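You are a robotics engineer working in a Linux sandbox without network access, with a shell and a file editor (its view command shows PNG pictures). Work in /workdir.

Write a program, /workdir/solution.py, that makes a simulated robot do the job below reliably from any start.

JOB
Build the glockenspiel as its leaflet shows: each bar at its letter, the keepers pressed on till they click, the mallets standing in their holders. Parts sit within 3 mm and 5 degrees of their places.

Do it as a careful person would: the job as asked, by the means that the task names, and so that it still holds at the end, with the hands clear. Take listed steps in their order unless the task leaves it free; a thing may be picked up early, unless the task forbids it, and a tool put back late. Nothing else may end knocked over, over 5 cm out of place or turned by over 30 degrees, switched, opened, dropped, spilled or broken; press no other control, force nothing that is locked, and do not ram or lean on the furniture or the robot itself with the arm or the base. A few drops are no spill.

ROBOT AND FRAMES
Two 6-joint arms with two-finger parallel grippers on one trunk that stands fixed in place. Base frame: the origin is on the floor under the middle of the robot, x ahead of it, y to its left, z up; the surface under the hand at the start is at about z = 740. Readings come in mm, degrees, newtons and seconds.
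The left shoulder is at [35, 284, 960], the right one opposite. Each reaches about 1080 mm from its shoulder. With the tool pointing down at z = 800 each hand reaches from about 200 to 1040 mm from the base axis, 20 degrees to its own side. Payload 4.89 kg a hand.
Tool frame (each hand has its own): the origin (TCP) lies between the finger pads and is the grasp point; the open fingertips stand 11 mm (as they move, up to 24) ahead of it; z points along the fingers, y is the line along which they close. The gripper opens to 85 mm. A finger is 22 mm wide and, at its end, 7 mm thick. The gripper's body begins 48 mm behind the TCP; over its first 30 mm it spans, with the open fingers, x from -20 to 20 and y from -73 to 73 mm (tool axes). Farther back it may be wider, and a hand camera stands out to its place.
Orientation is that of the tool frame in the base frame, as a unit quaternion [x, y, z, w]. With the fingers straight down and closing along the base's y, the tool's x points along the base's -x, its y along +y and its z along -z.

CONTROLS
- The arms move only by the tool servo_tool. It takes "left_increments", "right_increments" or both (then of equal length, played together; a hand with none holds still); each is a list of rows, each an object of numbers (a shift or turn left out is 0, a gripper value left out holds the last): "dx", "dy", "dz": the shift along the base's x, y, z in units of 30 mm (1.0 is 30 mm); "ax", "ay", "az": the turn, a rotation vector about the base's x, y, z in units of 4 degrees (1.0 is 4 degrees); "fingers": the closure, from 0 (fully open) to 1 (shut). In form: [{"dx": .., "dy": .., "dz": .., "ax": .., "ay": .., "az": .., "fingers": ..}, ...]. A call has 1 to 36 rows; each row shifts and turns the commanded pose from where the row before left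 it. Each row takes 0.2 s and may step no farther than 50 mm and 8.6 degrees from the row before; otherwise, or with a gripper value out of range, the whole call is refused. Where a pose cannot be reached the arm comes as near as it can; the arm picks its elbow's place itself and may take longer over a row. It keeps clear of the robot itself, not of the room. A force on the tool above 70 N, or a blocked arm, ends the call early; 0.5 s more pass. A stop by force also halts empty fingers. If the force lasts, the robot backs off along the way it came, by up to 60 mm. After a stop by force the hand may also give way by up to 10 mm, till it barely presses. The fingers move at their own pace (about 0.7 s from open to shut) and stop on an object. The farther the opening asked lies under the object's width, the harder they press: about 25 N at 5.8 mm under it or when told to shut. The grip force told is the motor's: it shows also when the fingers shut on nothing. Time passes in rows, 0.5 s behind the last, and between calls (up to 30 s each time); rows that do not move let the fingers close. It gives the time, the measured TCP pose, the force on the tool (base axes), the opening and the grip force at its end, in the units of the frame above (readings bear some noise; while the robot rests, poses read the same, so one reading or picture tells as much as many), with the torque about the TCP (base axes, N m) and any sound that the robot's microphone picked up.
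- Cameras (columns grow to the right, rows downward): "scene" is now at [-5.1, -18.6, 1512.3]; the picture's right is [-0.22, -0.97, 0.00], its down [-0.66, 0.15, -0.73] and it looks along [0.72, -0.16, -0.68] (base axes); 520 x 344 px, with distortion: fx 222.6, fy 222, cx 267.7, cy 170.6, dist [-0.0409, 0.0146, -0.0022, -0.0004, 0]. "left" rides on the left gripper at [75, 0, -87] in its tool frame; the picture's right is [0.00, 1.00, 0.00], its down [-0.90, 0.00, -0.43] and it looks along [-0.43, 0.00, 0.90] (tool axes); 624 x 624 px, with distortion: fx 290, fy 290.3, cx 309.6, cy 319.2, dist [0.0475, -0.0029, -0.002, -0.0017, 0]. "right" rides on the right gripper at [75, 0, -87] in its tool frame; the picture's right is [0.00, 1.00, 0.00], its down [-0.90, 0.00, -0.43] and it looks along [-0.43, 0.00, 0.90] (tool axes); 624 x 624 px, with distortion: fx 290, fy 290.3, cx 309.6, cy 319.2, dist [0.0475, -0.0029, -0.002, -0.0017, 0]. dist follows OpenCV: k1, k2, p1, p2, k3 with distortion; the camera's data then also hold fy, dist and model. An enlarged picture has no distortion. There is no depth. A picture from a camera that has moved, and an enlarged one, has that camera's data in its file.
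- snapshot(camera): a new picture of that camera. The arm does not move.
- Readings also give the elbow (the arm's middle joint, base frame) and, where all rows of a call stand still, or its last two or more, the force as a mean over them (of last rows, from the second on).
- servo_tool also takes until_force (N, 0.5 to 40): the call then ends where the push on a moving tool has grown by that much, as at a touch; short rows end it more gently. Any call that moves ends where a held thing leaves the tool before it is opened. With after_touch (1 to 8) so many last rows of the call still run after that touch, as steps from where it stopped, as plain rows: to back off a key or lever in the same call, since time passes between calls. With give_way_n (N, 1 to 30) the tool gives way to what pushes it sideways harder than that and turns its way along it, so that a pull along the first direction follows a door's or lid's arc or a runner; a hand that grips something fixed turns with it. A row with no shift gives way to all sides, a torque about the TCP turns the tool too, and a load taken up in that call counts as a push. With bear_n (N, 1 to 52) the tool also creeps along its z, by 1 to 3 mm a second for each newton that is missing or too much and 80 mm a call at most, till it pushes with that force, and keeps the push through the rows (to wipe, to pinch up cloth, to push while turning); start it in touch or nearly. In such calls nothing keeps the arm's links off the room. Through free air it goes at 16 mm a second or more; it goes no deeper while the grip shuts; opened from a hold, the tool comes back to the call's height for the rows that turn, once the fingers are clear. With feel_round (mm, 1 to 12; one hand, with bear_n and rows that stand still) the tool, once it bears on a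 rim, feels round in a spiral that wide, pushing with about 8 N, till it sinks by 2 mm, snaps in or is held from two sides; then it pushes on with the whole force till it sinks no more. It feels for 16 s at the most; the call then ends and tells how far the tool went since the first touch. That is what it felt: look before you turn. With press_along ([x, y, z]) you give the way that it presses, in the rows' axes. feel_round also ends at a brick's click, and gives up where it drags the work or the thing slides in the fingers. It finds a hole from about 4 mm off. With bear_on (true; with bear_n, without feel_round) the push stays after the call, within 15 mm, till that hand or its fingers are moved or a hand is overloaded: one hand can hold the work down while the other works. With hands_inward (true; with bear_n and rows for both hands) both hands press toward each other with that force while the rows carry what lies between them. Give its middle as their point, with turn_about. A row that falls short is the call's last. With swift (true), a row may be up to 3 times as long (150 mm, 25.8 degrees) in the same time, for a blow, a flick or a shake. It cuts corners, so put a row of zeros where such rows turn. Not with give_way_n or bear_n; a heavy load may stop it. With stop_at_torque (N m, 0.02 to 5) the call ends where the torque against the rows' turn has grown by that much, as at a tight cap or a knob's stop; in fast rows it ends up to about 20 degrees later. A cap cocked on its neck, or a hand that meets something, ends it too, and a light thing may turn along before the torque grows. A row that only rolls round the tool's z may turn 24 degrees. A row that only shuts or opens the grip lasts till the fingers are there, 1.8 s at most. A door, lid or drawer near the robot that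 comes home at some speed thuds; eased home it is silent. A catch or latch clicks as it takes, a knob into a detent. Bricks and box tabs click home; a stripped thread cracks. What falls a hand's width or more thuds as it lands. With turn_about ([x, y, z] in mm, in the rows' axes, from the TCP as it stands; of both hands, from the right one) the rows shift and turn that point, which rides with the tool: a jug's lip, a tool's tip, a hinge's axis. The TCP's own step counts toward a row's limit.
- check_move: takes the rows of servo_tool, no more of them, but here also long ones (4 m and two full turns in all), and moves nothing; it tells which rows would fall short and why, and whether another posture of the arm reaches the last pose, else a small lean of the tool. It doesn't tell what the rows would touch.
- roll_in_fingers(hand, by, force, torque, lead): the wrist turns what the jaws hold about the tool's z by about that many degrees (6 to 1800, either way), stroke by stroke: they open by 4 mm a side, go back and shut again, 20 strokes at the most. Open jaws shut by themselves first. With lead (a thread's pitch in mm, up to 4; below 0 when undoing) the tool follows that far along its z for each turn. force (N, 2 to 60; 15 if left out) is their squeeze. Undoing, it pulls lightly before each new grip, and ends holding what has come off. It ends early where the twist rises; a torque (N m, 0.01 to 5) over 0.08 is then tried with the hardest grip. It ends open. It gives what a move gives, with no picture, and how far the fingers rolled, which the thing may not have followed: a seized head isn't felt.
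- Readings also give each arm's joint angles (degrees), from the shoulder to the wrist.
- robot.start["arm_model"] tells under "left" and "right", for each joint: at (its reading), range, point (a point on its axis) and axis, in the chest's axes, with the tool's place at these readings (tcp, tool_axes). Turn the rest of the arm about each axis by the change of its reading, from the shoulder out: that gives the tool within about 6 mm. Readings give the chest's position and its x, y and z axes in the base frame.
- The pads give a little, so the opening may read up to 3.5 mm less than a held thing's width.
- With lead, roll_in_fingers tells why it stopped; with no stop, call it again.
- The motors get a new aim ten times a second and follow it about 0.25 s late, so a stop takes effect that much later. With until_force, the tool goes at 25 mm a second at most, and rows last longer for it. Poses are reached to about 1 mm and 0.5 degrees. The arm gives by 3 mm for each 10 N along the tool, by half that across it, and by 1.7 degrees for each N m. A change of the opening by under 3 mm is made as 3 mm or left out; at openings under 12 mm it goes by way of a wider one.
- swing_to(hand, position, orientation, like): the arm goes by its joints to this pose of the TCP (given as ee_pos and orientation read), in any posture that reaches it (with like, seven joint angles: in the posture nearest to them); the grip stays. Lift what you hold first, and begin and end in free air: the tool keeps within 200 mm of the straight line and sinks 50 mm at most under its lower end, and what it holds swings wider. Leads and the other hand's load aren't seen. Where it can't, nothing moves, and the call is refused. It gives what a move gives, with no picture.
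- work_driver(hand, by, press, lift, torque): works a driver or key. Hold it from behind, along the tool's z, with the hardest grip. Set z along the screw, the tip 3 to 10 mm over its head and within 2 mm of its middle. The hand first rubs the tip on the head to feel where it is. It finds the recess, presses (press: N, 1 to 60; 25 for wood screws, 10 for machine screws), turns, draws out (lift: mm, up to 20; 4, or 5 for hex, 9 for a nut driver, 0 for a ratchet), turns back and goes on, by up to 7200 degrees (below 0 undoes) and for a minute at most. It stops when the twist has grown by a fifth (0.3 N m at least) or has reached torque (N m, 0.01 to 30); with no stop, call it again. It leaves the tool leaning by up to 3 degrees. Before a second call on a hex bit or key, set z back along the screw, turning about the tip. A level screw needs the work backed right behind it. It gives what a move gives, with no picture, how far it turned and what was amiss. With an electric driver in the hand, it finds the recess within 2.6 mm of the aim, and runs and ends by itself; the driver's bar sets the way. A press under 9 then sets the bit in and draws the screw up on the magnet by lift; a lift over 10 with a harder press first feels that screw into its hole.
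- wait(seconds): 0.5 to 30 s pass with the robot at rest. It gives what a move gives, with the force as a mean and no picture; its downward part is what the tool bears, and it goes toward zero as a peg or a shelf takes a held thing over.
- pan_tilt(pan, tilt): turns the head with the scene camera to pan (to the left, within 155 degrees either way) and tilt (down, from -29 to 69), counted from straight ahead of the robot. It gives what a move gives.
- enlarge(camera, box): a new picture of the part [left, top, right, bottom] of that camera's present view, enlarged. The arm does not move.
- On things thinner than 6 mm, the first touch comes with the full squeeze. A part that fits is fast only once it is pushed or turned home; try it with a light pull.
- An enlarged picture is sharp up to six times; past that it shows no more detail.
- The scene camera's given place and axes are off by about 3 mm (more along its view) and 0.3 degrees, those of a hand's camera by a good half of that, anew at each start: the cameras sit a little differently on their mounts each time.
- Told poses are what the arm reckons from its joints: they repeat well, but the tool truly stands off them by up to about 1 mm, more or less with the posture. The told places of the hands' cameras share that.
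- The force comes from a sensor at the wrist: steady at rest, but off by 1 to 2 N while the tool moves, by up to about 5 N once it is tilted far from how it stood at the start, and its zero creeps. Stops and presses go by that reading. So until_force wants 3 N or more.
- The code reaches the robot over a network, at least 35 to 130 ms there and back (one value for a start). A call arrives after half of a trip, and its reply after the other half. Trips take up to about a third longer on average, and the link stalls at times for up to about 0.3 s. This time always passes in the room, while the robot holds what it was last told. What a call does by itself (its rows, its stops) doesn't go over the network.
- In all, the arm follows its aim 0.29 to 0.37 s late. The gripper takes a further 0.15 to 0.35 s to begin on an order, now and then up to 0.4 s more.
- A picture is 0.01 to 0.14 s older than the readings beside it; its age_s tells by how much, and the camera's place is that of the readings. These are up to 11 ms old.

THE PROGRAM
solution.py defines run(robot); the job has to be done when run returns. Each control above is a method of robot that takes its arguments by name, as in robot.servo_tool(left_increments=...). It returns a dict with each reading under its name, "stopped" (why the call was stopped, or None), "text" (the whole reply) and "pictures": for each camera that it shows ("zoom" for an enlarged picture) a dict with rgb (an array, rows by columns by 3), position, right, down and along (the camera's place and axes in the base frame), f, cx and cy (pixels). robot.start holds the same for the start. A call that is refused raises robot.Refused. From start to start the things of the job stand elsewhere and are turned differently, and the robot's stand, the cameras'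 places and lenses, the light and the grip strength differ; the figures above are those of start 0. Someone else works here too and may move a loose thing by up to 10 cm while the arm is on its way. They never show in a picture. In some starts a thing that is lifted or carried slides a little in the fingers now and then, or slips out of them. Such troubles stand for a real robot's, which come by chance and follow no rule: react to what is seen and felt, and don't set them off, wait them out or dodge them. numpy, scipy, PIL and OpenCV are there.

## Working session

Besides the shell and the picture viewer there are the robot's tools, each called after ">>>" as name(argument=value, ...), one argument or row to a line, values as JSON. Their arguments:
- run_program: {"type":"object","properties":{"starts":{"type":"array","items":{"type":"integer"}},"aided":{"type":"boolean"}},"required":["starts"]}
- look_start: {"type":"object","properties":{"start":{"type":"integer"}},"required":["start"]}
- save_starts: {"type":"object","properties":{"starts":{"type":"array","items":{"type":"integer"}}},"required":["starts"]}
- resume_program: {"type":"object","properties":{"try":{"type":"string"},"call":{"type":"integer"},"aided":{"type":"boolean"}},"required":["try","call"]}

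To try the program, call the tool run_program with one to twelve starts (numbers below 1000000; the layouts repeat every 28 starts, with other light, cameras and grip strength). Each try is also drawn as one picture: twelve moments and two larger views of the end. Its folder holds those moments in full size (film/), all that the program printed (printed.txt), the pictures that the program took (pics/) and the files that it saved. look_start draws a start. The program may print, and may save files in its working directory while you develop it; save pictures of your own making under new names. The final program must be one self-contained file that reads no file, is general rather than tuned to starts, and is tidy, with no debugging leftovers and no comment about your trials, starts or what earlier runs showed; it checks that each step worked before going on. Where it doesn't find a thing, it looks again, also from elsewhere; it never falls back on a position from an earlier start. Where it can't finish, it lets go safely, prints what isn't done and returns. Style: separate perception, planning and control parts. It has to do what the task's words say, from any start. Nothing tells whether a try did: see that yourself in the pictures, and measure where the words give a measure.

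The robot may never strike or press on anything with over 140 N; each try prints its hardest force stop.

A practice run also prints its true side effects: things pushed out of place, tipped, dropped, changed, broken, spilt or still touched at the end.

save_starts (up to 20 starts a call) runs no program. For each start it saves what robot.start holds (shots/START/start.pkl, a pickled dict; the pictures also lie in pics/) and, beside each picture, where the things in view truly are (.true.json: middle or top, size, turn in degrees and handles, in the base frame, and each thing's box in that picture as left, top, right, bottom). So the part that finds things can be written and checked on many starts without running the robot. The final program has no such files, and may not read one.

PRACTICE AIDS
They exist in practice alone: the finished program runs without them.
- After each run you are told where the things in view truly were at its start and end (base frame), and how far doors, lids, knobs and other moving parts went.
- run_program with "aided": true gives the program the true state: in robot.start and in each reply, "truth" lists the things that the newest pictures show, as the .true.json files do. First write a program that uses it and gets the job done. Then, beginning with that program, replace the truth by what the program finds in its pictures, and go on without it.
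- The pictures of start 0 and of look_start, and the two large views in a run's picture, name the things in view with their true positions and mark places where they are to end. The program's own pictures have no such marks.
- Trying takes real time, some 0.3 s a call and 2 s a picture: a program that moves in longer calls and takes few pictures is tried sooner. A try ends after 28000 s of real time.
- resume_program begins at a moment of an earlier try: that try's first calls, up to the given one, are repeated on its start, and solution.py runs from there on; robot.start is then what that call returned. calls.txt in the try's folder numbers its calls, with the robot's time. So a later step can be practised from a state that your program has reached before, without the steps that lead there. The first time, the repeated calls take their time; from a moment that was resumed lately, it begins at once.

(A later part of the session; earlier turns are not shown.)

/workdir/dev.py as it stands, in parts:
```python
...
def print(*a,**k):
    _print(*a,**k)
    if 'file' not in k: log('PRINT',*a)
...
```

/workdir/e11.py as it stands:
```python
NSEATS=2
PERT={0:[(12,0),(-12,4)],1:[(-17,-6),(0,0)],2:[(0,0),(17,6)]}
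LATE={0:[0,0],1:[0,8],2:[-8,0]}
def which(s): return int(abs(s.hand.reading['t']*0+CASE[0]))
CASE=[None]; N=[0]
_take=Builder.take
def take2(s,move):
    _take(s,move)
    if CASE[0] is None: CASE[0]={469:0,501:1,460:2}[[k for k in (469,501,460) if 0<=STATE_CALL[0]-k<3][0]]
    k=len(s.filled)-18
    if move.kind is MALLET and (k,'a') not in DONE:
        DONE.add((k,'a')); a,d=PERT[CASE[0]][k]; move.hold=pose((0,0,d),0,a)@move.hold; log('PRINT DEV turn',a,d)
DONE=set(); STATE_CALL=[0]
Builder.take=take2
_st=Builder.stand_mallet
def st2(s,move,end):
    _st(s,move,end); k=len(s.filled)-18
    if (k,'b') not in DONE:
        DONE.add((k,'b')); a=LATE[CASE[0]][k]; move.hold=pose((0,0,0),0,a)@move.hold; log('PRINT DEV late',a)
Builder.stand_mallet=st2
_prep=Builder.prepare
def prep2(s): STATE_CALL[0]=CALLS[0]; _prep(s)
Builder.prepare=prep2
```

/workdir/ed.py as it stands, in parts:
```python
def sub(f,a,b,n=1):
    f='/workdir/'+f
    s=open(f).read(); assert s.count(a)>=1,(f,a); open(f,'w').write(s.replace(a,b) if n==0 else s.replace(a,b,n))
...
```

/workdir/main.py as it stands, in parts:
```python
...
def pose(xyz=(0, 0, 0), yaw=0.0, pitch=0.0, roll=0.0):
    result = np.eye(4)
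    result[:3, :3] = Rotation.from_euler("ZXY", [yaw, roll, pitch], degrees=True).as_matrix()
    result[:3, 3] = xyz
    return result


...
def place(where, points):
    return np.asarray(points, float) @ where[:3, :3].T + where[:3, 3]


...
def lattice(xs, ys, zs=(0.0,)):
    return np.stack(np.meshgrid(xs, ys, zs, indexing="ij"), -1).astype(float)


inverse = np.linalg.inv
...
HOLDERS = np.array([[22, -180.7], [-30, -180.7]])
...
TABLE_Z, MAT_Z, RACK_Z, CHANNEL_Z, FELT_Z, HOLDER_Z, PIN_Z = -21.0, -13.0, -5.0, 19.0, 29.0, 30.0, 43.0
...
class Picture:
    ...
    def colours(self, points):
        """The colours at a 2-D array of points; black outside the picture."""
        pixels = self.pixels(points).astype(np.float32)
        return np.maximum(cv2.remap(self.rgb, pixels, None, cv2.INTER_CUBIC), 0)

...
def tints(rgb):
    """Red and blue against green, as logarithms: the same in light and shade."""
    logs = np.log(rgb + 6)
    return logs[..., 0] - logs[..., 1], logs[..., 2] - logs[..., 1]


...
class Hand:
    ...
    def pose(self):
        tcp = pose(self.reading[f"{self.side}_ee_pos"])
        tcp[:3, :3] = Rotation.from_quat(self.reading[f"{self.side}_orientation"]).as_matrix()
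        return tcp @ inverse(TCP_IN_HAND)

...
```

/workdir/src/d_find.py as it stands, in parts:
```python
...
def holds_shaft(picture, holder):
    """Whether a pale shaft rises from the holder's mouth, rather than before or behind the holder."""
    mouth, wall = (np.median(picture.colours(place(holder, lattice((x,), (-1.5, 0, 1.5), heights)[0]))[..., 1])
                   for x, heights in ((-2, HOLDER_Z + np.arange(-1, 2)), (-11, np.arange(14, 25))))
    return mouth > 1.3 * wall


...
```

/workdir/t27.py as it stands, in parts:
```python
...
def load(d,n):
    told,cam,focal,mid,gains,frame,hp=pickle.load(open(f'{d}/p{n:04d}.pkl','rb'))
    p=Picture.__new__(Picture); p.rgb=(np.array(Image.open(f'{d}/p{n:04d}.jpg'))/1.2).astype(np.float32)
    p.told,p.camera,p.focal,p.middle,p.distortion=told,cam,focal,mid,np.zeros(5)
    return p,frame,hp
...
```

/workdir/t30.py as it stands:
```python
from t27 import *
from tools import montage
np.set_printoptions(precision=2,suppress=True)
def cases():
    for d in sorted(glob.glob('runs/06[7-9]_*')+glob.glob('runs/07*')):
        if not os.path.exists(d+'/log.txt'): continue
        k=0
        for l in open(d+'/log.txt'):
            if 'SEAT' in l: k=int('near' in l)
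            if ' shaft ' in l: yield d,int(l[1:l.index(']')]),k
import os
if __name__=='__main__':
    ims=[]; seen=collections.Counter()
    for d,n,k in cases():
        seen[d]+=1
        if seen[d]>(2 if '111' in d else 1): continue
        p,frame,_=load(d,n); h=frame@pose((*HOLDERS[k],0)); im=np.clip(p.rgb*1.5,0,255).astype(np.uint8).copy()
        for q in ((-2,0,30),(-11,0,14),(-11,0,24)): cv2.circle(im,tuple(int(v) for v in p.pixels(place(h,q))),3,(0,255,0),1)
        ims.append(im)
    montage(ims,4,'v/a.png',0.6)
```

```bash
cd /workdir && cat src/g_job.py
```

```text
# =============================================================================
# The job
# =============================================================================
TRIES = 12
CARRY_Z, OVER_MALLETS_Z, LANE_X = 62.0, 250.0, -145.0
OVERVIEWS = ((830, -160), (830, -380), (700, -250), (800, 0))
CALIBRATION_VIEWS = ((0, 0, 0), (80, 0, 0), (0, -32, 0), (0, -10, 25), (-60, -10, 0))
SURVEYS = (lattice((-165, -20), (-300, -20, 260)).reshape(-1, 3),
           lattice((-260, -90, 30), (-400, -160, 120, 360)).reshape(-1, 3))
QUARTERS = [box(85, 110, 0) + (x, y, 0) for x in (-85, 55) for y in (-95, 95)]
PECKS = {FELT: ((0, 0), (0, 1), (0, -1), (0, 2), (0, -2), (1, 0), (-1, 0), (1, 1), (-1, 1), (1, -1), (-1, -1)),
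         MALLET: ((0, 0), (2, 0), (-2, 0), (0, 2), (0, -2), (2, 2), (-2, 2), (2, -2), (-2, -2))}
LETTER_ROW = box(18, 148, 0) + LETTERS.mean(0)


class Builder:
    """Finds each part, brings it to its seat and checks it there."""

    def __init__(self, robot):
        self.microphone = Microphone()
        self.hands = {side: Hand(robot, side, self.microphone) for side in ("right", "left")}
        self.hand = self.hands["right"]
        self.frame = pose((0, 0, ROUGH_TABLE_HEIGHT - TABLE_Z))
        self.loose, self.rack_slots, self.filled = [], [], []
        self.planner = Planner(list(self.hands.values()), self.loose, self.filled)
        self.held = None

    # ---- getting about ----
    def level(self, z):
        return self.frame[2, 3] + z

    def clear_height(self):
        return self.level(OVER_MALLETS_Z if self.planner.balls else CARRY_Z + 10)

    def park(self, hand):
        hand.travel(pose((480, 480 * np.sign(hand.reach.base[1]), 1020)), self.clear_height() + 40, gap=0)

    def use(self, hand):
        if hand is not self.hand:
            self.park(self.hand)
            self.hand = hand

    def view(self, point, distance, yaw=0.0):
        """Brings a camera over the point; the hand in use does it unless the other has to lean much less."""
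        if length((point - self.frame[:3, 3])[:2]) < 330:
            distance = max(distance, self.clear_height() + 111 - point[2])
        views = {hand: viewpoint(hand.reach, point, distance, yaw) for hand in self.hands.values()}
        self.use(min(views, key=lambda hand: tilt(views[hand]) + 10 * (hand is not self.hand)))
        self.hand.travel(views[self.hand], self.clear_height())

    # ---- the frame ----
    def find_frame(self):
        """Seeks the frame from several places; tells whether it was found."""
        for x, y in OVERVIEWS:
            point = np.array([x, y * -np.sign(self.hand.reach.base[1]), self.level(0)])
            self.hand.travel(viewpoint(self.hand.reach, point, 390 if self.planner.balls else 340), self.clear_height())
            frame = search_frame(self.hand.look(box(400, 400, 0) + point), self.level(0))
            if frame is not None:
                self.frame = frame
                return True
        return False

    def calibrate_camera(self, hand):
        """Looks at the letters from several sides, for the camera's mounting, its colours and the frame's height."""
        self.use(hand)
        side = np.sign(hand.reach.base[1])
        point, pictures = place(self.frame, (-80, 40 * side, 0)), []
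        for yaw, pitch, roll in CALIBRATION_VIEWS:
            hand.move(viewpoint(hand.reach, point, 210, yaw, pitch, -side * roll))
            pictures.append(hand.look(place(self.frame, LETTER_ROW)))
        hand.mount, self.frame = calibrate(pictures, self.frame)
        hand.gains = colour_gains(pictures[0], self.frame)

    def track(self):
        """Takes the frame's pose anew from its letters; tells whether they showed."""
        frame = track_frame(self.hand.look(place(self.frame, LETTER_ROW)), self.frame)
        if frame is not None:
            self.frame = frame
        return frame is not None

    def check_frame(self):
        """Looks whether the frame stands where it did, and seeks it if not."""
        for _ in range(2):
            self.view(place(self.frame, LETTERS.mean(0)), 260)
            if self.track() or not self.find_frame():
                return

    # ---- finding parts ----
    def is_seated(self, part):
        """Whether this is one of the parts that are already in."""
        seats = [self.frame @ seat.pose for seat in self.filled if seat.kind.family == part.kind.family]
        return any(length(part.picture.at_height(part.middle, seat[2, 3]) - seat[:3, 3]) < 12
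                   and (part.kind not in BARS or abs(part.pose[:3, 0] @ seat[:3, 0]) > 0.99) for seat in seats)

    def note(self, parts):
        """Adds these to the loose parts, in place of poorer sightings of the same ones."""
        for part in parts:
            known = [other for other in self.loose
                     if other.kind.family == part.kind.family and length((other.middle - part.middle)[:2]) < 10]
            if not self.is_seated(part) and all(part.support > other.support - 0.1 for other in known):
                self.loose[:] = [other for other in self.loose if other not in known] + [part]

    def look_from_side(self, bar):
        """Looks at a bar on its edge from the robot's side of it, for its true height and for its face."""
        where = bar.pose @ pose(yaw=180 * (bar.pose[0, 1] > 0))
        heading = angles(where)[0]
        self.view(place(pose(bar.middle, heading), (0, 130, 0)), 200, (heading + 90) % 180 - 90)
        return fit_from_side(self.hand.look(bar.surroundings(25)), bar.kind, where)

    def examine(self, hint):
        """Looks closely at a place where a part was seen; gives the part that is there, if any."""
        self.loose.remove(hint)
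        self.view(hint.middle, 170 + 0.45 * hint.kind.size)
        area = hint.surroundings(50 if hint.kind.family == "edge" else 25)
        parts = find_parts(self.hand.look(area), self.frame, area, hint.kind)
        self.note(parts)
        parts = [part for part in parts if part in self.loose and part.kind is hint.kind]
        if not parts:
            return None
        part = min(parts, key=lambda part: length(part.middle - hint.middle))
        self.loose.remove(part)
        if part.kind.family == "edge":
            return self.look_from_side(part)
        part = grounded(part, self.frame[2, 3])
        if part.kind is KEEPER and tilt(part.pose) < 45 and shows_hole(part):
            part.pose = part.pose @ pose(pitch=180)
        return part

    def locate(self, seat, near):
        """Finds a loose part for the seat, first where one was seen, then all over the table."""
        kinds = (seat.kind, ON_EDGE.get(seat.kind, seat.kind))
        views = [(kind, point, yaw + turn) for turn in (0, -40) for kind in dict.fromkeys(kinds)
                 for points, yaw in zip(SURVEYS, (0, 20))
                 for point in sorted(place(self.frame, points), key=lambda point: length(point - near))]
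        while True:
            for _ in range(12):
                hints = [part for part in self.loose if part.kind in kinds]
                if not hints:
                    break
                part = self.examine(min(hints, key=lambda hint: (hint.support < 0.7, length(hint.middle - near))))
                if part:
                    return part
            if not views:
                raise Lost(f"no {seat.kind.name} is to be seen")
            kind, point, yaw = views.pop(0)
            self.view(point, 300, yaw)
            for area in (QUARTERS if kind is KEEPER else [box(170, 210, 0)]) + point:
                self.note(find_parts(self.hand.look(area), self.frame, area, kind))

    # ---- handling parts ----
    def take(self, move):
        """Looks at the part once more from close by, grips it and lifts it a little."""
        hand, kind = move.hand, move.kind
        self.use(hand)
        hand.travel(move.start @ move.hold @ pose((0, 0, 30)), self.clear_height(), gap=kind.width + PLAY)
        level = np.abs(move.start[2, :3])
        picture = hand.look(Part(kind, move.start).surroundings(8))
        spread = np.r_[1.5 - 1.2 * level, 0.1 + 1.0 * level] * (0.02 if kind is FELT else 1, 1, 1, 1, 1, 1)
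        part = fit_part(picture, kind, move.start, spread, 3.0)
        if part.support <= 0.33 * share_in_view(part):
            raise Trouble(f"the {kind.name} is no longer where it was")
        grip = part.pose @ move.hold
        hand.settle(grip @ pose((0, 0, 30)))
        unloaded = hand.force[2]
        self.planner.blocked.append(grip)
        if hand.feel(grip[:3, 3] - hand.pose[:3, 3], 5, step=2) > np.clip(move.slack, 1.5, 4):
            raise Trouble(f"something is in the way of the fingers at the {kind.name}")
        if not hand.reading["stopped"]:
            hand.settle(grip)
        hand.set_gap(0)
        if not hand.holds(kind):
            raise Trouble(f"the fingers missed the {kind.name}")
        grip = hand.pose
        hand.feel((0, 0, 16), 12, step=4)
        if unloaded - hand.force[2] > 4.5:
            hand.move(grip)
            raise Trouble(f"the {kind.name} does not come along")
        self.planner.blocked.clear()
        move.hold = inverse(part.pose) @ grip
        move.hold[1, 3] = 0
        self.held = move
        self.check_grip(kind)
        if kind in BARS and abs(part.foot - self.level(RACK_Z)) < 2:
            self.rack_slots.append(part.pose)

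    def carry(self, move, end):
        """Brings the held part to `end`, or as far over it as its way calls for; its lowest point keeps one level."""
        hand, kind = move.hand, move.kind
        level = max(self.level(carry_height(move, self.frame, hand.pose, end @ move.hold)), Part(kind, end).foot)

        def levelled(where):
            return resting(kind, where @ inverse(move.hold), level) @ move.hold

        start = levelled(hand.pose)
        hand.follow([*glide(hand.pose, start), *map(levelled, glide(start, levelled(end @ move.hold)))])
        self.check_grip(kind)

    def line_up(self, move, end):
        """Brings the held part low over the mat to before the frame: a mallet as it lies, the others to their seats."""
        now = inverse(self.frame) @ move.hand.pose @ inverse(move.hold)
        if move.kind is FELT or over_plate(now[:3, 3]):
            return
        if move.kind is MALLET or now[0, 3] > LANE_X + 30:
            self.carry(move, self.frame @ shifted(now, (LANE_X - now[0, 3], 0, 0)))
        if move.kind is not MALLET:
            self.carry(move, self.frame @ shifted(end, (LANE_X - end[0, 3], 0, 0)))

    def check_grip(self, kind):
        if not self.hand.holds(kind):
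            raise Trouble(f"the {kind.name} slipped out of the fingers")

    def measure_hold(self, move):
        """Sees how the part now sits in the fingers."""
        hand = move.hand
        guess = Part(move.kind, hand.pose @ inverse(move.hold))
        part = fit_held(hand.look(guess.surroundings(8)), move.kind, guess.pose, hand.gap)
        move.hold = inverse(part.pose) @ hand.pose

    def sight(self, move, end):
        """Holds the part where the camera also shows the frame's letters, and measures both."""
        hand = move.hand
        camera = (end @ move.hold @ hand.camera_in_hand)[:3, 3]
        places = [resting(move.kind, self.frame @ shifted(end, (-back, 0, 0)), self.level(CARRY_Z))
                  for back in np.arange(0, 141, 20) + max(camera[0] + 112, 0)]
        letters = place(self.frame, LETTERS)
        places.sort(key=lambda over: hand.would_show(shifted(over @ move.hold, (10, 0, 0)), letters).sum() < 4)
        for over in places[:4]:
            self.carry(move, over)
            if self.track():
                return self.stand_mallet(move, end) if move.kind is MALLET else self.measure_hold(move)
        raise Trouble("the frame's letters do not show")

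    def measure_end(self, move, guess, margin):
        """Sees where the held mallet's lower end is."""
        part = fit_mallet_end(move.hand.look(Part(MALLET_FOOT, guess).surroundings(margin)), guess)
        if part.support < 0.4:
            raise Trouble("the mallet's end does not show")
        move.hold = inverse(part.pose) @ move.hand.pose

    def stand_mallet(self, move, end):
        """Stands the mallet on the plate before the holders, and measures where its end is."""
        hand = move.hand
        self.measure_end(move, hand.pose @ inverse(move.hold), 45)
        self.carry(move, self.frame @ shifted(end, (-60 - end[0, 3], 0, 0)))
        hand.move(raised(hand.pose, 25 - CARRY_Z))
        if not 4 < hand.feel((0, 0, -40), 3, step=1.5) < 26:
            raise Trouble("the mallet does not meet the plate")
        self.track()
        self.measure_end(move, resting(MALLET, hand.pose @ inverse(move.hold), self.level(0)), 20)
        hand.move(raised(hand.pose, HOLDER_Z + 12))

    def lower(self, seat, home):
        """Lowers the held part into its seat, feeling for the way in; tells whether it went in."""
        hand, above = self.hand, raised(home, seat.depth + 3)
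        hand.travel(above, hand.pose[2, 3] - 1)
        on_pins = seat.kind not in PECKS
        for x, y in PECKS.get(seat.kind, [(0, 0)]):
            self.check_grip(seat.kind)
            if hand.pose[2, 3] < above[2, 3] - 5:
                hand.move(raised(hand.pose, above[2, 3] - hand.pose[2, 3]))
            hand.settle(shifted(above, self.frame[:3, :3] @ (x, y, 0)))
            hand.feel((0, 0, -seat.depth - 6), seat.push)
            if on_pins and hand.pose[2, 3] - home[2, 3] > seat.slack:
                hand.bear(10, feel_round=4)
            if hand.pose[2, 3] - home[2, 3] < seat.slack:
                return seat.kind is not MALLET or self.is_in_holder(seat)
        return False

    def is_in_holder(self, seat):
        holder = self.frame @ raised(seat.pose, MALLET_END)
        return holds_shaft(self.hand.look(place(holder, box(20, 20, 0) + (0, 0, HOLDER_Z))), holder)

    def insert(self, move, seat):
        """Puts the held part into its seat and lets go; a keeper is pressed till it clicks."""
        end = inverse(self.frame) @ move.end
        self.line_up(move, end)
        for _ in range(3):
            self.sight(move, end)
            if self.lower(seat, self.frame @ end @ move.hold):
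                break
        else:
            raise Trouble("it does not go in")
        if seat.kind is MALLET:
            self.planner.balls.append(place(seat.pose, (0, 0, MALLET_HEAD)))
        for force in (22, 30):
            if seat.kind is KEEPER and self.clicks_lacking() >= 0:
                self.hand.bear(force)
        self.release(seat.kind)

    def keepers(self):
        return [seat for seat in self.filled if seat.kind is KEEPER]

    def clicks_lacking(self):
        return len(self.keepers()) - self.microphone.fast

    def secure_keepers(self):
        """Presses on the keepers with the shut fingertips, the newest first, till all have clicked and stay on."""
        for seat in itertools.islice(itertools.cycle(self.keepers()[::-1]), TRIES):
            if self.clicks_lacking() <= 0:
                return
            hand, end = self.planner.to_press(self.frame, self.frame @ seat.pose @ pose((0, 0, 7)))
            self.use(hand)
            hand.travel(raised(end, 12), self.clear_height(), gap=0)
            hand.settle(raised(end, 12))
            hand.feel((0, 0, -16), 5)
            hand.bear(35)
            hand.move(raised(hand.pose, 45))

    def spots(self, kind):
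        return free_spots(kind, self.frame, self.rack_slots, self.loose)

    def put_down(self, move):
        """Sets the held part down at the end of its transfer, by touch."""
        self.carry(move, move.end)
        self.measure_hold(move)
        home = move.end @ move.hold
        move.hand.move(raised(home, 15))
        move.hand.feel((0, 0, -19), 3, step=1.5)
        self.release(move.kind)
        self.loose.append(Part(move.kind, move.end))

    def release(self, kind):
        """Opens the fingers a little and backs off along them."""
        self.held = None
        self.hand.set_gap(max(kind.width, self.hand.gap) + (5 if kind in BARS else PLAY))
        self.hand.move(self.hand.pose @ pose((0, 0, 60 if kind is MALLET else 40)))

    def let_go(self):
        """After trouble: puts down what the hand still holds; what it has lost is to be sought before its like."""
        move, hand, self.held = self.held, self.hand, None
        if move and hand.holds(move.kind):
            ends = [move.start, *(end for spot in self.spots(move.kind) for end in twins(move.kind, spot))]
            move.end = min(ends, key=lambda end: self.planner.strain(hand, self.frame, end @ move.hold))
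            self.put_down(move)
            return
        if move:
            self.loose[:] = [part for part in self.loose if part.kind is not move.kind]
        if hand.squeezes:
            hand.set_gap(hand.gap + PLAY)
            hand.move(hand.pose @ pose((0, 0, 40)))

    # ---- seats ----
    def is_filled(self, seat):
        """Looks, if need be from two places, whether the seat's part sits in it."""
        for point, distance in checking_views(seat):
            self.view(place(self.frame, point), distance)
            self.track()
            due = Part(seat.kind, self.frame @ seat.pose)
            if sits(self.hand.look(due.surroundings(20 if seat.kind is MALLET else 10)), seat.kind, due.pose):
                return True
        return False

    def put_in(self, move, seat):
        """Takes the part and seats it; a click or a look has to bear that out."""
        self.take(move)
        self.insert(move, seat)
        if not (seat.kind is KEEPER and self.clicks_lacking() < 0 or self.is_filled(seat)):
            if seat.kind is MALLET:
                self.planner.balls.pop()
            self.loose.append(Part(seat.kind, self.frame @ seat.pose))
            raise Trouble("it does not sit right")
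        self.filled.append(seat)
        if seat.kind is KEEPER:
            self.secure_keepers()

    def advance(self, part, seat):
        """Brings the part into its seat, or else to where it is easier to take."""
        if move := self.planner.to_seat(part, self.frame, seat):
            self.put_in(move, seat)
        elif move := self.planner.to_spot(part, self.frame, seat, self.spots(part.kind)):
            self.take(move)
            self.put_down(move)
        else:
            raise Trouble("it is out of reach")

    def fill(self, seat):
        """Works at the seat till its part is in; after trouble, the frame and the part are sought anew."""
        near, upset = place(self.frame, seat.pose[:3, 3] * (0, 2, 0) + (-120, 0, 0)), False
        for _ in range(TRIES):
            try:
                if upset:
                    self.let_go()
                    self.check_frame()
                self.advance(self.locate(seat, near), seat)
                upset = False
            except Trouble as trouble:
                print(f"{seat.name}: {trouble}")
                upset = True
            if seat in self.filled:
                return
            near = self.hand.pose[:3, 3]
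        raise Trouble(f"the {seat.name} could not be put in")

    def ease_upright(self, head, lean):
        """Guides a leaning mallet's head to its place with the fingers loosely round it, so that it stands free."""
        hand, clear = self.hand, pose((0, 0, 30))
        around = leaning_back(hand.reach, head, pose((0, 0, -6), bearing(lean) % 180 - 90))
        hand.travel(shifted(around, lean) @ clear, self.clear_height(), gap=27)
        hand.settle(shifted(around, lean) @ clear)
        hand.move(shifted(around, lean), pace=10)
        hand.move(shifted(around, -0.2 * lean), pace=1.5)
        hand.settle(around)
        hand.move(around @ clear, pace=5)

    def straighten_mallets(self):
        """Looks at the mallets' heads, from two places by turns, and eases each mallet off the wall of its holder."""
        for attempt in range(TRIES):
            self.hand.set_gap(0)
            self.view(place(self.frame, (-25, -115 + 15 * (attempt % 2), 100)), 260)
            self.track()
            heads = place(self.frame, self.planner.balls)
            picture = self.hand.look(np.vstack([box(35, 35, 0) + head for head in heads]))
            lean, head = max(((head_offset(picture, head), head) for head in heads), key=lambda pair: length(pair[0]))
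            if length(lean) < 3.5:
                return
            if length(lean) < 18:
                self.ease_upright(head, lean)
        raise Trouble("a mallet does not stand upright")

    def prepare(self):
        self.park(self.hands["left"])
        self.hand.set_gap(0)
        if not self.find_frame():
            raise Lost("the frame is not to be seen")
        for side in ("left", "right"):
            self.calibrate_camera(self.hands[side])

    def build(self):
        self.prepare()
        for seat in SEATS:
            self.fill(seat)
        self.straighten_mallets()
        if self.clicks_lacking() > 0:
            raise Trouble("a keeper has not clicked")

    def withdraw(self):
        """Puts down anything still held, or failing that lets go of it, and takes the hand away from the work."""
        for step in (self.let_go, self.let_go, partial(self.park, self.hand)):
            with suppress(Trouble):
                step()


def run(robot):
    builder = Builder(robot)
    try:
        builder.build()
        print("The glockenspiel is built.")
    except (Trouble, Lost) as trouble:
        print(f"Not finished: {trouble}.")
        for seat in SEATS:
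            if seat not in builder.filled:
                print(f"Not put in: {seat.name}.")
    builder.withdraw()
```

```bash
cd /workdir && cat src/e_plan.py src/f_move.py
```

```text
# =============================================================================
# Planning
# =============================================================================
CLEARANCE = 9.0
PACE = 30.0


class Reach:
    """Tells how far an arm is from being stretched out."""

    def __init__(self, model, chest):
        points, axes = np.array(model["point"], float), np.array(model["axis"], float)
        sideways = axes[1] / length(axes[1])
        flat = points - np.outer(points @ sideways, sideways)
        self.base = points[0] + chest
        self.links = length(flat[3] - flat[1]) + length(flat[4] - flat[3])
        self.offset = (points[5] - points[0]) @ sideways
        self.forearm_to_wrist = length(flat[6] - flat[5] - axes[6] * ((flat[6] - flat[5]) @ axes[6]))
        self.wrist_to_tip = abs((np.array(model["tcp"]) - points[5]) @ axes[6]) + FINGERTIP

    def spare(self, hand):
        up = hand[:3, 2]
        wrist = hand[:3, 3] + up * self.wrist_to_tip - self.base
        heading = np.arctan2(wrist[1], wrist[0]) - np.arcsin(np.clip(self.offset / length(wrist[:2]), -1, 1))
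        ahead = np.array([np.cos(heading), np.sin(heading), 0])
        link = np.cross([-ahead[1], ahead[0], 0], up)
        end = wrist - self.forearm_to_wrist * link / length(link)
        return self.links - np.hypot(end @ ahead, end[2])

    def drawn_in(self, hand, margin=4.0):
        """The pose, moved towards the arm's base if it is out of reach."""
        for _ in range(3):
            inward = (self.base - hand[:3, 3]) * [1, 1, 0]
            hand = shifted(hand, inward / length(inward) * max(0.0, margin - self.spare(hand)))
        return hand


def glide(start, end, pace=PACE):
    """Poses along a straight way, one for each row, slow at both ends."""
    turn = angles(end) - angles(start)
    shift = end[:3, 3] - start[:3, 3]
    tcp_way = length(shift) + np.radians(np.abs(turn).sum()) * FINGERTIP
    count = int(np.ceil(max(tcp_way / pace, np.abs(turn).sum() / 5.0, 1)))
    shares = (1 - np.cos(np.pi * np.arange(1, count + 1) / count)) / 2
    return [pose(start[:3, 3] + share * shift, *(angles(start) + share * turn)) for share in shares]


def leaning_back(reach, point, upright):
    """The hand pose `upright`, given from the point, leaned about it as far as the arm's reach calls for."""
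    heading = bearing(reach.base - point)
    for lean in range(0, 41, 4):
        hand = pose(point, heading, lean) @ pose(yaw=-heading) @ upright
        if reach.spare(hand) > 12:
            break
    return hand


def viewpoint(reach, point, distance, yaw=0.0, pitch=0.0, roll=0.0):
    """The hand pose whose camera shows the point clear of the fingers."""
    upright = pose((0, 0, 0), yaw, pitch, roll) @ pose((75 - 0.14 * distance, 0, distance - 111))
    return leaning_back(reach, point, upright)


def checking_views(seat):
    """Points, in the frame's axes, and the distances from which to look at them for checking a seat."""
    x, y, _ = seat.pose[:3, 3]
    if seat.kind is FELT:
        return [((ahead, 0, FELT_Z), 190) for ahead in (-25, -50)]
    if seat.kind is MALLET:
        return [((x - 25, y + aside, 100), 260) for aside in (50, 20)]
    return [((-25, y - aside * np.sign(y), FELT_Z), 200 + 0.35 * seat.kind.size) for aside in (0, 50)]


@dataclass(eq=False)
class Hold:
    """A hand's pose in a part's axes; it still grips when it is `slack` mm higher."""
    pose: np.ndarray
    cost: float
    slack: float


def flat_holds(kind, depth, alongs, pitches, rolls):
    """Holds across a felt or a bar, with the fingertips' middle at `depth(pitch)`."""
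    for along, aside, pitch, roll in itertools.product(alongs, (0, -2.5, 2.5), pitches, rolls):
        where = pose((along, aside, depth(pitch)), 0, pitch, roll)
        edges = place(where, lattice((-11, 11), (-kind.width / 2, kind.width / 2)))[..., 2]
        bite = kind.corners[:, 2].max() - edges.min(0).max()
        yield Hold(where, 0.3 * abs(along) + 4 * abs(aside) + 0.4 * abs(pitch) * (kind is FELT), bite - 2.5)


def holds(part, cramped):
    """The ways to hold a part; fewer if it is to go among others."""
    def corner_at(height):
        return lambda pitch: height + 11 * abs(np.sin(np.radians(pitch)))

    if part.kind is FELT:
        alongs, pitches = ((0, -38, 38), (0, -10)) if cramped else (range(-133, 134, 19), (15, 0, -10, -25))
        return list(flat_holds(FELT, corner_at(0.5), alongs, pitches, (0,)))
    if part.kind in BARS:
        choices = [((0,), (0, -10, -15, -20, -25), (0, -5, 5, -10, 10))]
        if not cramped:
            alongs = np.linspace(-1, 1, 11) * (part.kind.size / 2 - 10)
            choices += [((0, -12), (-25, -33), (-13, 13, -16, 16)), (alongs, (30, 15, 0, -15, -30), (0, -10, 10))]
        return [hold for choice in choices for hold in flat_holds(part.kind, lambda pitch: -4, *choice)]
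    if part.kind.family == "edge":
        alongs = np.linspace(-1, 1, 9) * (part.kind.size / 2 - 12)
        return [replace(hold, pose=pose(yaw=yaw) @ hold.pose) for yaw in (0, 180)
                for hold in flat_holds(part.kind, corner_at(-11), alongs, (15, 0, -15), (0, -12, 12))]
    if part.kind is MALLET:
        return [Hold(pose((0, 0, along), 0, pitch) @ pose((0, 0, -4), yaw), 0.3 * abs(along), 5.5)
                for along in ((0,) if cramped else (0, 35, -35, -70, -100))
                for pitch, yaw in ((-50, 0), (-90, 0), (-90, 180))]
    if tilt(part.pose) < 45:
        return [Hold(pose((-0.16 * pitch, 0, corner_at(-4.5)(pitch)), 0, pitch), 0, 3 if cramped else 8)
                for pitch in (0, -10, -15, -20, -25, -30)]
    level = pose(pitch=-tilt(part.pose))
    by_sides = [Hold(level @ pose((-along * np.sign(lean), 0, 1), 0, lean) @ pose(yaw=yaw), along, 8)
                for lean in (35, -35) for along in (2, 5) for yaw in (0, 180)]
    by_ends = [Hold(level @ pose(yaw=yaw) @ pose((aside, 0, -3.5)), abs(aside), 8)
               for yaw in (90, -90) for aside in (0, -7, 7)]
    return by_sides + by_ends


def twins(kind, where):
    """The poses in which the part looks as it does at this one."""
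    if kind.family == "edge":
        return [where]
    spins = kind in (KEEPER, MALLET) and abs(where[2, 2]) > 0.7
    return [where @ pose(yaw=yaw) for yaw in range(0, 360, 15 if spins else 180)]


@dataclass(eq=False)
class Transfer:
    """A hand takes a part at `start` and brings it to `end`; `hold` is the hand's pose in the part's axes."""
    cost: float
    hand: object
    kind: Kind
    hold: np.ndarray
    slack: float
    start: np.ndarray
    end: np.ndarray


class Planner:
    """Chooses the hand, the hold and, where one hold won't do, a place for changing it."""

    def __init__(self, hands, loose, filled):
        self.hands, self.loose, self.filled = hands, loose, filled
        self.blocked, self.balls = [], []

    def strain(self, hand, frame, where):
        """How awkward a pose is for the hand; without end if it is out of reach or the hand would hit something."""
        spare = min(hand.reach.spare(where), hand.reach.spare(raised(where, 30))) if where[2, 2] > 0.5 else 0
        if spare < 9:
            return np.inf
        yaw, pitch, roll = angles(where)
        local = inverse(frame) @ where
        body = place(local, HAND_BODY)
        hits = np.any(body[:, 2] < skyline(body)) or np.any(body[:, 0] > LEAFLET_X)
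        for x, y, z in place(inverse(local), np.reshape(self.balls, (-1, 3))):
            hits |= -120 < x < 80 and abs(y) < 95 and z > -20
        if hits or abs(yaw) > 125:
            return np.inf
        return 0.2 * abs(pitch) + 0.5 * abs(roll) + 0.02 * abs(yaw) + 0.4 * max(22 - spare, 0)

    def within_others(self, points):
        """Which of these points lie within the loose parts."""
        within = np.zeros(len(points), bool)
        for other in self.loose:
            if length(other.middle - points[0]) < other.kind.size + 50:
                within |= other.contains(points)
        return within

    def crowding(self, part, frame, hand):
        """How much of the fingers, and of some room around them, would be within other things."""
        room = place(hand, finger_points(part.kind.width + PLAY + 3) * (1.15, 1, 1))
        crowded = self.within_others(room)
        if part.picture and part.foot > frame[2, 3] + TABLE_Z + 4:
            local = place(inverse(frame), room)
            crowded |= cluttered(part.picture, room) & (local[:, 2] < MAT_Z + 17) & ~over_plate(local, -3)
        return crowded.sum()

    def grips(self, part, frame, hold, cramped):
        """Cost, part pose and lift of each way to take the part by this hold, the fingers clear of the ground."""
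        plate = frame[2, 3]
        for start in twins(part.kind, part.pose):
            if (start @ hold.pose)[2, 2] < 0.5:
                continue
            fingers = place(start @ hold.pose, finger_points(part.kind.width + PLAY))
            if part.foot < plate + TABLE_Z + 4:
                floor = np.where(over_board(part, fingers, plate + MAT_Z), MAT_Z, TABLE_Z)
            else:
                floor = ground(place(inverse(frame), fingers), self.filled)
            lift = max((plate + floor + 1.2 - fingers[:, 2]).max(), 0)
            hand = raised(start @ hold.pose, lift)
            obstacles = (sum(length(np.concatenate(difference(hand, other))) < 15 for other in self.blocked)
                         + self.within_others(fingers + (0, 0, lift)).any())
            if lift <= hold.slack and not (obstacles and cramped):
                yield hold.cost + 3 * lift + 40 * obstacles + self.crowding(part, frame, hand), start, lift

    def transfer(self, part, frame, ends, cramped):
        """The easiest way to bring the part to one of these (cost, pose) pairs, or None."""
        best, least = None, np.inf
        for hold in sorted(holds(part, cramped), key=lambda hold: hold.cost):
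            grips = list(self.grips(part, frame, hold, cramped)) if hold.cost + min(ends, key=first)[0] < least else []
            for hand in self.hands if grips else ():
                take, start, lift = min(((cost + self.strain(hand, frame, raised(start @ hold.pose, lift)), start, lift)
                                         for cost, start, lift in grips), key=first)
                if take >= least:
                    continue
                held = inverse(start) @ raised(start @ hold.pose, lift)
                puts = [(cost + self.strain(hand, frame, end @ held) + length(difference(start, end)[1]) / 45, end)
                        for cost, end in ends]
                put, end = min(puts, key=first)
                if take + put < least:
                    least = take + put
                    best = Transfer(least, hand, part.kind, held, hold.slack - lift, start, end)
        return best

    def to_seat(self, part, frame, seat):
        """The way straight into the seat, or None."""
        if part.kind is not seat.kind or tilt(part.pose) > 45 and part.kind is KEEPER:
            return None
        rolls = (0, -5, 5, -10, 10, -15, 15, -20, 20) if seat.kind is FELT else (0,)
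        ends = [(0.5 * abs(roll), resting(seat.kind, end @ pose(roll=roll), Part(seat.kind, end).foot))
                for end in twins(seat.kind, frame @ seat.pose) for roll in rolls]
        return self.transfer(part, frame, ends, cramped=True)

    def to_press(self, frame, top):
        """The hand and its pose for pressing with the shut fingertips on a keeper's top."""
        ends = [top @ pose(pitch=pitch) @ pose((9 * (pitch < 0), 0, 0)) for pitch in range(0, -31, -5)]
        choices = [(self.strain(hand, frame, end), hand, end) for hand in self.hands for end in ends]
        cost, hand, end = min(choices, key=first)
        if cost == np.inf:
            raise Trouble("it is out of reach")
        return hand, end

    def to_spot(self, part, frame, seat, spots):
        """The way to the spot from which the part gets to its seat best."""
        ends = []
        for spot in spots:
            onward = self.to_seat(Part(part.kind, spot), frame, seat)
            ends += [((onward.cost if onward else 200) + cost, resting(part.kind, end, Part(part.kind, spot).foot))
                     for cost, end in ways_to_set_down(part, frame, spot)]
        return self.transfer(part, frame, ends, cramped=False) if ends else None


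def ways_to_set_down(part, frame, spot):
    """Cost and pose for letting go of the part at a spot. A toppled one is tipped to fall the right way up."""
    if part.kind is KEEPER and tilt(part.pose) > 45:
        righted = [(0, pose(spot[:3, 3], yaw, tilt(part.pose) - 70)) for yaw in range(0, 360, 30)]
        return righted + [(50, pose(spot[:3, 3], yaw, tilt(part.pose))) for yaw in (120, 180, 240)]
    if part.kind.family == "edge":
        face_known = not over_plate(place(inverse(frame), part.middle), 20)
        return [(0, spot @ pose(yaw=yaw, roll=30 * face_known)) for yaw in (0, 180)]
    return [(0, end) for end in twins(part.kind, spot)]


def carry_height(move, frame, start, end):
    """The height over the plate at which the held part clears all under the hand's way from `start` to `end`."""
    body = place(inverse(move.hold), np.vstack([move.kind.corners * share for share in (0.2, 0.6, 1)]))
    way = [start, *glide(start, end, 10)]
    return max(skyline(place(inverse(frame) @ hand, body)).max() for hand in way) + CLEARANCE


def first(items):
    return items[0]


def resting(kind, where, level):
    """The pose, raised or lowered till the part's lowest point is at this level."""
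    return raised(where, level - Part(kind, where).foot)


def free_spots(kind, frame, rack_slots, others):
    """Poses at which a part can be put down clear of the others: on the mat before the frame, or on a rack."""
    lying = pose(yaw=90, pitch=88 if kind is MALLET else 0)
    spots = [resting(kind, frame @ pose((x, y, 0)) @ lying, frame[2, 3] + MAT_Z)
             for x in ((-130, -160, -116) if kind is FELT else (-130, -160))
             for y in ((-100, -20, 60) if kind is KEEPER else (-20,))]
    if kind in BARS:
        spots = [*rack_slots, *spots]

    def spine(part):
        ends = part.corners[np.argsort(part.kind.corners[:, np.ptp(part.kind.corners, axis=0).argmax()])[[0, -1]]]
        return np.linspace(*ends, 30)[:, :2]

    return [spot for spot in spots if all(
        length(spine(Part(kind, spot))[:, None] - spine(other), axis=2).min() > 24 for other in others)]


# =============================================================================
# Control
# =============================================================================
class Microphone:
    """Counts the keepers that are fast: each clicks as it takes, and pops if it comes off again."""

    def __init__(self):
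        self.fast = 0

    def listen(self, reply):
        for line in reply["text"].splitlines():
            if line.startswith("heard"):
                self.fast += line.count("snap") + line.count("click") - line.count("pop")
        return reply


class Hand:
    """One arm with its gripper and camera."""

    def __init__(self, robot, side, microphone):
        self.robot, self.side, self.microphone = robot, side, microphone
        self.reading = robot.start
        self.reach = Reach(robot.start["arm_model"][side], np.array(robot.start["chest position"]))
        self.mount, self.gains = np.zeros(6), np.ones(3)
        self.first_picture = Picture(robot.start["pictures"][side])
        self.camera_in_hand = inverse(self.pose) @ self.first_picture.camera

    @property
    def pose(self):
        tcp = pose(self.reading[f"{self.side}_ee_pos"])
        tcp[:3, :3] = Rotation.from_quat(self.reading[f"{self.side}_orientation"]).as_matrix()
        return tcp @ inverse(TCP_IN_HAND)

    @property
    def gap(self):
        return self.reading[f"{self.side}_finger_gap"]

    @property
    def force(self):
        return np.array(self.reading[f"{self.side}_ft_force"])

    def order(self, control, **arguments):
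        try:
            return self.microphone.listen(control(**arguments))
        except self.robot.Refused as refusal:
            raise Trouble(f"the robot refused: {refusal}") from refusal

    def as_first_seen(self, where, points):
        """Points that stand to the first picture as these would to a picture taken from `where`."""
        return place(self.first_picture.camera @ inverse(where @ self.camera_in_hand), points)

    def would_show(self, where, points):
        return self.first_picture.shows(self.as_first_seen(where, points))

    def look(self, points):
        """An enlarged picture of that part of the view which holds these points."""
        pixels = self.first_picture.pixels(self.as_first_seen(self.pose, points))
        size = np.array(self.first_picture.rgb.shape[1::-1])
        low, high = np.clip(pixels.min(0) - 8, 0, size), np.clip(pixels.max(0) + 8, 0, size)
        side = np.clip((high - low).max(), size.min() / 6, size.min())
        corner = np.clip((low + high - side) / 2, 0, size - side)
        window = [int(edge) for edge in (*corner, *(corner + side))]
        reply = self.order(self.robot.enlarge, camera=self.side, box=window)
        return Picture(reply["pictures"]["zoom"], self.mount, self.gains)

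    def play(self, rows, **options):
        """Runs rows in as many calls as they need; tells whether a force stopped them."""
        for done in range(0, len(rows), 36):
            options[f"{self.side}_increments"] = rows[done:done + 36]
            self.reading = self.order(self.robot.servo_tool, **options)
            if self.reading["stopped"]:
                return True
        return False

    def rows_through(self, poses):
        tcps = [where @ TCP_IN_HAND for where in (self.pose, *poses)]
        return [row(*difference(a, b)) for a, b in zip(tcps, tcps[1:])]

    def follow(self, path, gap=None):
        """Goes through free air along these poses, a row for each."""
        rows = self.rows_through([self.reach.drawn_in(where) for where in path])
        if gap is not None:
            rows[0]["fingers"] = 1 - gap / FULL_GAP
        if self.play(rows):
            raise Trouble(f"a move was stopped: {self.reading['stopped']}")

    def move(self, *targets, gap=None, pace=PACE):
        """Glides to each of these poses in turn."""
        self.follow([where for ends in zip((self.pose, *targets), targets) for where in glide(*ends, pace)], gap)

    def travel(self, target, height, gap=None):
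        """Goes up to this height, across, and down to the target."""
        start = self.pose
        corners = [raised(end, height - end[2, 3]) for end in (start, target) if end[2, 3] < height - 2]
        self.move(*corners, target, gap=gap)

    def settle(self, target):
        """Takes out what is left of the way to the target, in the servo's smallest steps."""
        if length(difference(self.pose, target)[0]) > 6:
            self.move(target)
        for _ in range(4):
            shift, turn = difference(self.pose @ TCP_IN_HAND, target @ TCP_IN_HAND)
            if length(shift) > 8:
                raise Trouble(f"the {self.side} hand does not get to its place")
            shift = np.round(shift / SERVO_SHIFT) * SERVO_SHIFT * (np.abs(shift) > 0.6 * SERVO_SHIFT)
            turn = np.round(turn / SERVO_TURN) * SERVO_TURN * (np.abs(turn) > 0.6 * SERVO_TURN)
            if not (shift.any() or turn.any()):
                return
            self.play([row(shift, turn), {}])

    def set_gap(self, gap):
        self.play([{"fingers": 1 - gap / FULL_GAP}])

    @property
    def squeezes(self):
        return self.reading[f"{self.side}_gripper_force"] > 5

    def holds(self, kind):
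        return self.squeezes and kind.width - 4 < self.gap < kind.width + 2.5

    def feel(self, way, force, step=1.0):
        """Goes this way till it meets that force; tells how many mm of the way are left."""
        goal, count = self.pose[:3, 3] + way, int(np.ceil(length(way) / step))
        self.play([row(np.divide(way, count))] * count, until_force=force)
        return (goal - self.pose[:3, 3]) @ way / length(way)

    def bear(self, force, **options):
        """Pushes straight down with this force for a second."""
        self.play([{}] * 5, bear_n=force, press_along=[0, 0, -1], **options)


def row(shift, turn=(0, 0, 0)):
    values = [*np.divide(shift, 30), *np.divide(turn, 4)]
    return {name: float(value) for name, value in zip(("dx", "dy", "dz", "ax", "ay", "az"), values)}
```

```bash
cd /workdir && cat > t31.py <<'EOF'
from t30 import *
seen=collections.Counter()
for d,n,k in cases():
    seen[d]+=1
    if seen[d]>3: continue
    p,frame,_=load(d,n); h=frame@pose((*HOLDERS[k],0))
    def col(x,zs): return np.median(p.colours(place(h,lattice((x,),(-1.5,0,1.5),zs)[0])).reshape(-1,3),axis=0)
    out=[]
    for x,zs in ((-11,np.arange(14,25)),(-9,[30,30]),(-4,[30,30]),(0,[30,30]),(3,[30,30]),(6,[30,30]),(9,[30,30]),(14,[30,30])):
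        c=col(x,zs); out.append(f'{c[1]:3.0f}/{tints(c)[0]:.2f}')
    print(d[5:],n,k,' '.join(out),place(inverse(h),p.eye))
EOF
python3 t31.py; python3 t30.py
```

```text
067_start109 498 0  53/0.61  66/0.59  31/0.29  71/0.34  77/0.36  79/0.38  82/0.38  83/0.38 [-133.08    0.99  144.57]
067_start109 511 0  51/0.61  64/0.57  27/0.49  66/0.36  72/0.36  74/0.39  76/0.38  79/0.37 [-133.07    0.53  143.13]
067_start109 523 0  48/0.62  60/0.59  27/0.43  65/0.35  70/0.36  72/0.38  73/0.37  74/0.39 [-133.18    0.05  143.06]
068_start110 577 0  35/0.70  67/0.57  35/0.43  52/0.45  55/0.45  54/0.45  57/0.44  58/0.43 [-135.61   -0.55  145.49]
068_start110 590 0  37/0.65  68/0.57  29/0.56  52/0.45  58/0.45  62/0.42  63/0.42  62/0.43 [-135.49   -1.1   145.  ]
068_start110 603 0  36/0.67  36/0.71  65/0.48  44/0.47  50/0.44  52/0.46  52/0.44  55/0.44 [-136.06   -1.66  144.7 ]
069_start111 489 0  43/0.63  54/0.61  59/0.51  17/0.70  21/0.71  62/0.45  47/0.56  40/0.41 [-130.45   -1.04  127.61]
069_start111 504 0  41/0.62  56/0.60  26/0.34  54/0.39  57/0.40  60/0.38  66/0.37  64/0.38 [-130.29   -1.18  150.1 ]
069_start111 517 0  44/0.61  59/0.59  24/0.59  60/0.38  63/0.38  68/0.38  69/0.39  73/0.37 [-129.34   -0.97  151.09]
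```

View /workdir/v/a.png

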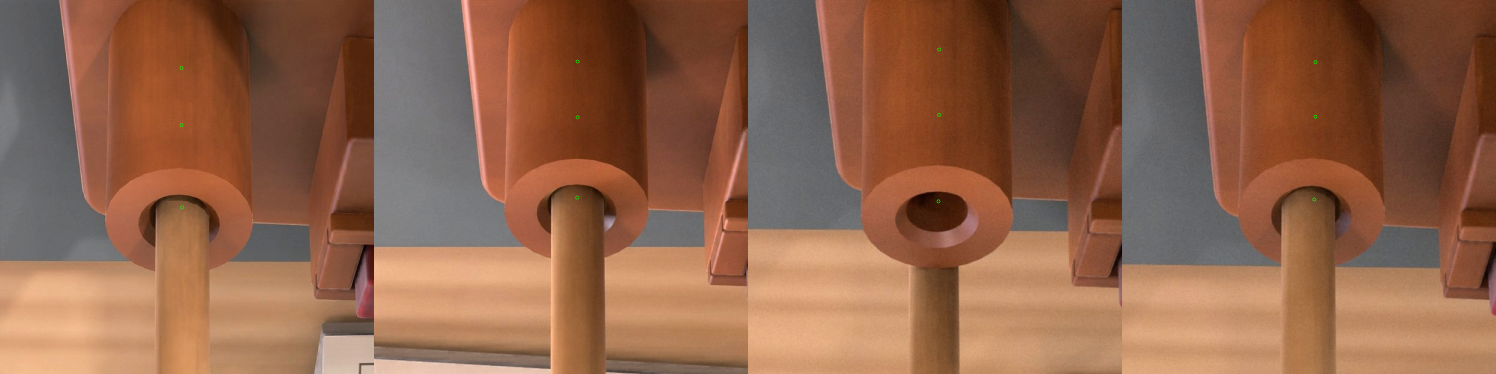

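```bash
cd /workdir && cat > p1.py <<'EOF'
from ed import *
sub('src/d_find.py','''    """Whether a pale shaft rises from the holder's mouth, rather than before or behind the holder."""
    mouth, wall = (np.median(picture.colours(place(holder, lattice((x,), (-1.5, 0, 1.5), heights)[0]))[..., 1])
                   for x, heights in ((-2, HOLDER_Z + np.arange(-1, 2)), (-11, np.arange(14, 25))))
    return mouth > 1.3 * wall
''','''    """Whether a pale shaft hides the red wood of the holder's mouth, but not that of its near wall."""
    across = (-1.5, 0, 1.5)
    patches = lattice(range(5), across, (HOLDER_Z,))[:, :, 0], lattice((-11,), across, range(14, 25))[0]
    mouth, wall = (np.median(tints(picture.colours(place(holder, patch)))[0]) for patch in patches)
    return wall > mouth + 0.08
''')
EOF
cat ed.py; python3 p1.py && echo "TRIES=3" >> e11.py && python3 mk.py e11.py 049_start109 469 049_start110 501 049_start111 460 && cat > t32.py <<'EOF'
from t30 import *
for d,n,k in cases():
    p,frame,_=load(d,n); print(int(holds_shaft(p,frame@pose((*HOLDERS[k],0)))),end='')
EOF
python3 t32.py; cat mk.py; ls runs | tail -5
```

```text
def sub(f,a,b,n=1):
    f='/workdir/'+f
    s=open(f).read(); assert s.count(a)>=1,(f,a); open(f,'w').write(s.replace(a,b) if n==0 else s.replace(a,b,n))
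def cut(f,a,b,new=''):
    f='/workdir/'+f
    s=open(f).read(); i=s.index(a); j=s.index(b,i); open(f,'w').write(s[:i]+new+s[j:])
[819.6, 911.0, 822.6]
111111111111111111111111111111111111111111111011111111111111111111111111111import sys,glob,base64,re,pickle
parts=[open(f).read() for f in sorted(glob.glob('/workdir/src/[a-z]_*.py'))]
open('/workdir/main.py','w').write(''.join(parts))
if len(sys.argv)>1: parts.append('\n\n'+open('/workdir/dev.py').read())
if len(sys.argv)>2:
    table={}
    for run,call in zip(sys.argv[2::2],sys.argv[3::2]):
        call=int(call); d=f'/workdir/runs/{run}'
        sc=max(k for k in [int(f.split('_')[-1][:-4]) for f in glob.glob(f'{d}/state_*.pkl')] if k<=call)
        line=[l for l in open(f'{d}/calls.txt') if l.split() and l.split()[0]==str(call)][0]
        t=float(re.findall(r'[\d.]+',line)[-1]) if not re.search(r't ?=? ?([\d.]+)',line) else float(re.search(r't ?=? ?([\d.]+)',line)[1])
        table[t]=(call,open(f'{d}/state_{sc}.pkl','rb').read(),open(f'{d}/start.pkl','rb').read())
    print(list(table))
    parts.append(f'''
import base64
TABLE=pickle.loads(base64.b64decode({base64.b64encode(pickle.dumps(table))!r}))
_run=run
def run(robot):
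    global STATE,START
    CALLS[0],STATE,START=TABLE[min(TABLE,key=lambda t:abs(t-robot.start['t']))]; STATE=pickle.loads(STATE); START=pickle.loads(START)
    for v in START['pictures'].values(): v['rgb']=np.zeros((*v['rgb'].shape[:2],3),np.uint8)
    _run(robot)
_Hinit=Hand.__init__
def hinit(s,robot,side,m):
    now=robot.start; robot.start=START; _Hinit(s,robot,side,m); robot.start=now
    s.reading=robot.r.wait(seconds=0.5); CALLS[0]+=1
Hand.__init__=hinit
def prep(s):
    s.frame=STATE['frame']; s.loose[:]=[Part(KINDS[k],p,q) for k,p,q in STATE['loose']]; s.rack_slots=STATE['slots']; s.filled[:]=list(SEATS[:STATE['filled']]); s.planner.balls=[place(q.pose,(0,0,75)) for q in s.filled if q.kind is MALLET]
    s.hand=max(s.hands.values(),key=lambda h:h.pose[0,3])
    for k,h in s.hands.items(): h.mount,h.gains=STATE['cal'][k]
    s.microphone.fast=len(s.keepers())
    global SEATS_LEFT
    SEATS_LEFT=[globals().get('NSEATS',99)]
Builder.prepare=prep
_fill=Builder.fill
def fill1(s,seat):
    if seat not in s.filled and SEATS_LEFT[0]>0: SEATS_LEFT[0]-=1; _fill(s,seat)
Builder.fill=fill1
_sm=Builder.straighten_mallets
Builder.straighten_mallets=lambda s: _sm(s) if len(s.filled)==len(SEATS) else None
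''')
if len(sys.argv)>1: parts.append(open(sys.argv[1]).read())
open('/workdir/solution.py','w').write(''.join(parts))
065_start118
066_start122
067_start109
068_start110
069_start111
```

>>> resume_program(
  try="049_start109",
  call=469,
  aided=true,
)

```text
start 109: the program ran to its end; ended at 987 s after 98 calls; force stops 0; side effects: none; picture: runs/070_start109/film.png
truly, at the start (base frame, mm): felt strip middle [763.0, -214.0, 753.0], turned -90.0 degrees; mallet middle [652.0, -193.0, 761.0], turned 0.0 degrees; felt strip middle [726.0, -214.0, 753.0], turned -90.0 degrees; mallet middle [687.0, -225.0, 761.0], turned 180.0 degrees; low c note bar middle [829.0, 73.0, 758.0], turned 0.0 degrees; d note bar middle [886.0, -501.0, 758.0], turned 0.0 degrees; e note bar middle [943.0, 73.0, 758.0], turned 0.0 degrees; f note bar middle [772.0, -501.0, 758.0], turned 0.0 degrees; g note bar middle [772.0, 73.0, 758.0], turned 0.0 degrees; a note bar middle [943.0, -501.0, 758.0], turned 0.0 degrees; b note bar middle [886.0, 73.0, 758.0], turned 0.0 degrees; high c note bar middle [829.0, -501.0, 758.0], turned 0.0 degrees; rubber keeper middle [689.0, -75.0, 755.0], turned 27.0 degrees; rubber keeper middle [721.0, -413.0, 755.0], turned -55.0 degrees; rubber keeper middle [668.0, 44.0, 755.0], turned -90.0 degrees; rubber keeper middle [668.0, -472.0, 755.0], turned -90.0 degrees
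truly, at the end (base frame, mm): felt strip middle [941.0, -196.0, 785.0], turned -93.0 degrees; mallet middle [913.0, -376.0, 869.0], turned 16.0 degrees; felt strip middle [842.0, -196.0, 785.0], turned -87.0 degrees; mallet middle [861.0, -376.0, 869.0], turned 166.0 degrees; low c note bar middle [891.0, -61.0, 792.0], turned -90.0 degrees; d note bar middle [892.0, -99.0, 792.0], turned 90.0 degrees; e note bar middle [892.0, -138.0, 792.0], turned -90.0 degrees; f note bar middle [891.0, -176.0, 792.0], turned 90.0 degrees; g note bar middle [891.0, -214.0, 792.0], turned 90.0 degrees; a note bar middle [890.0, -252.0, 792.0], turned 90.0 degrees; b note bar middle [891.0, -289.0, 792.0], turned -90.0 degrees; high c note bar middle [891.0, -329.0, 792.0], turned 90.0 degrees; rubber keeper middle [935.0, -62.0, 802.0], turned 158.0 degrees; rubber keeper middle [922.0, -328.0, 802.0], turned 102.0 degrees
The glockenspiel is built.
```

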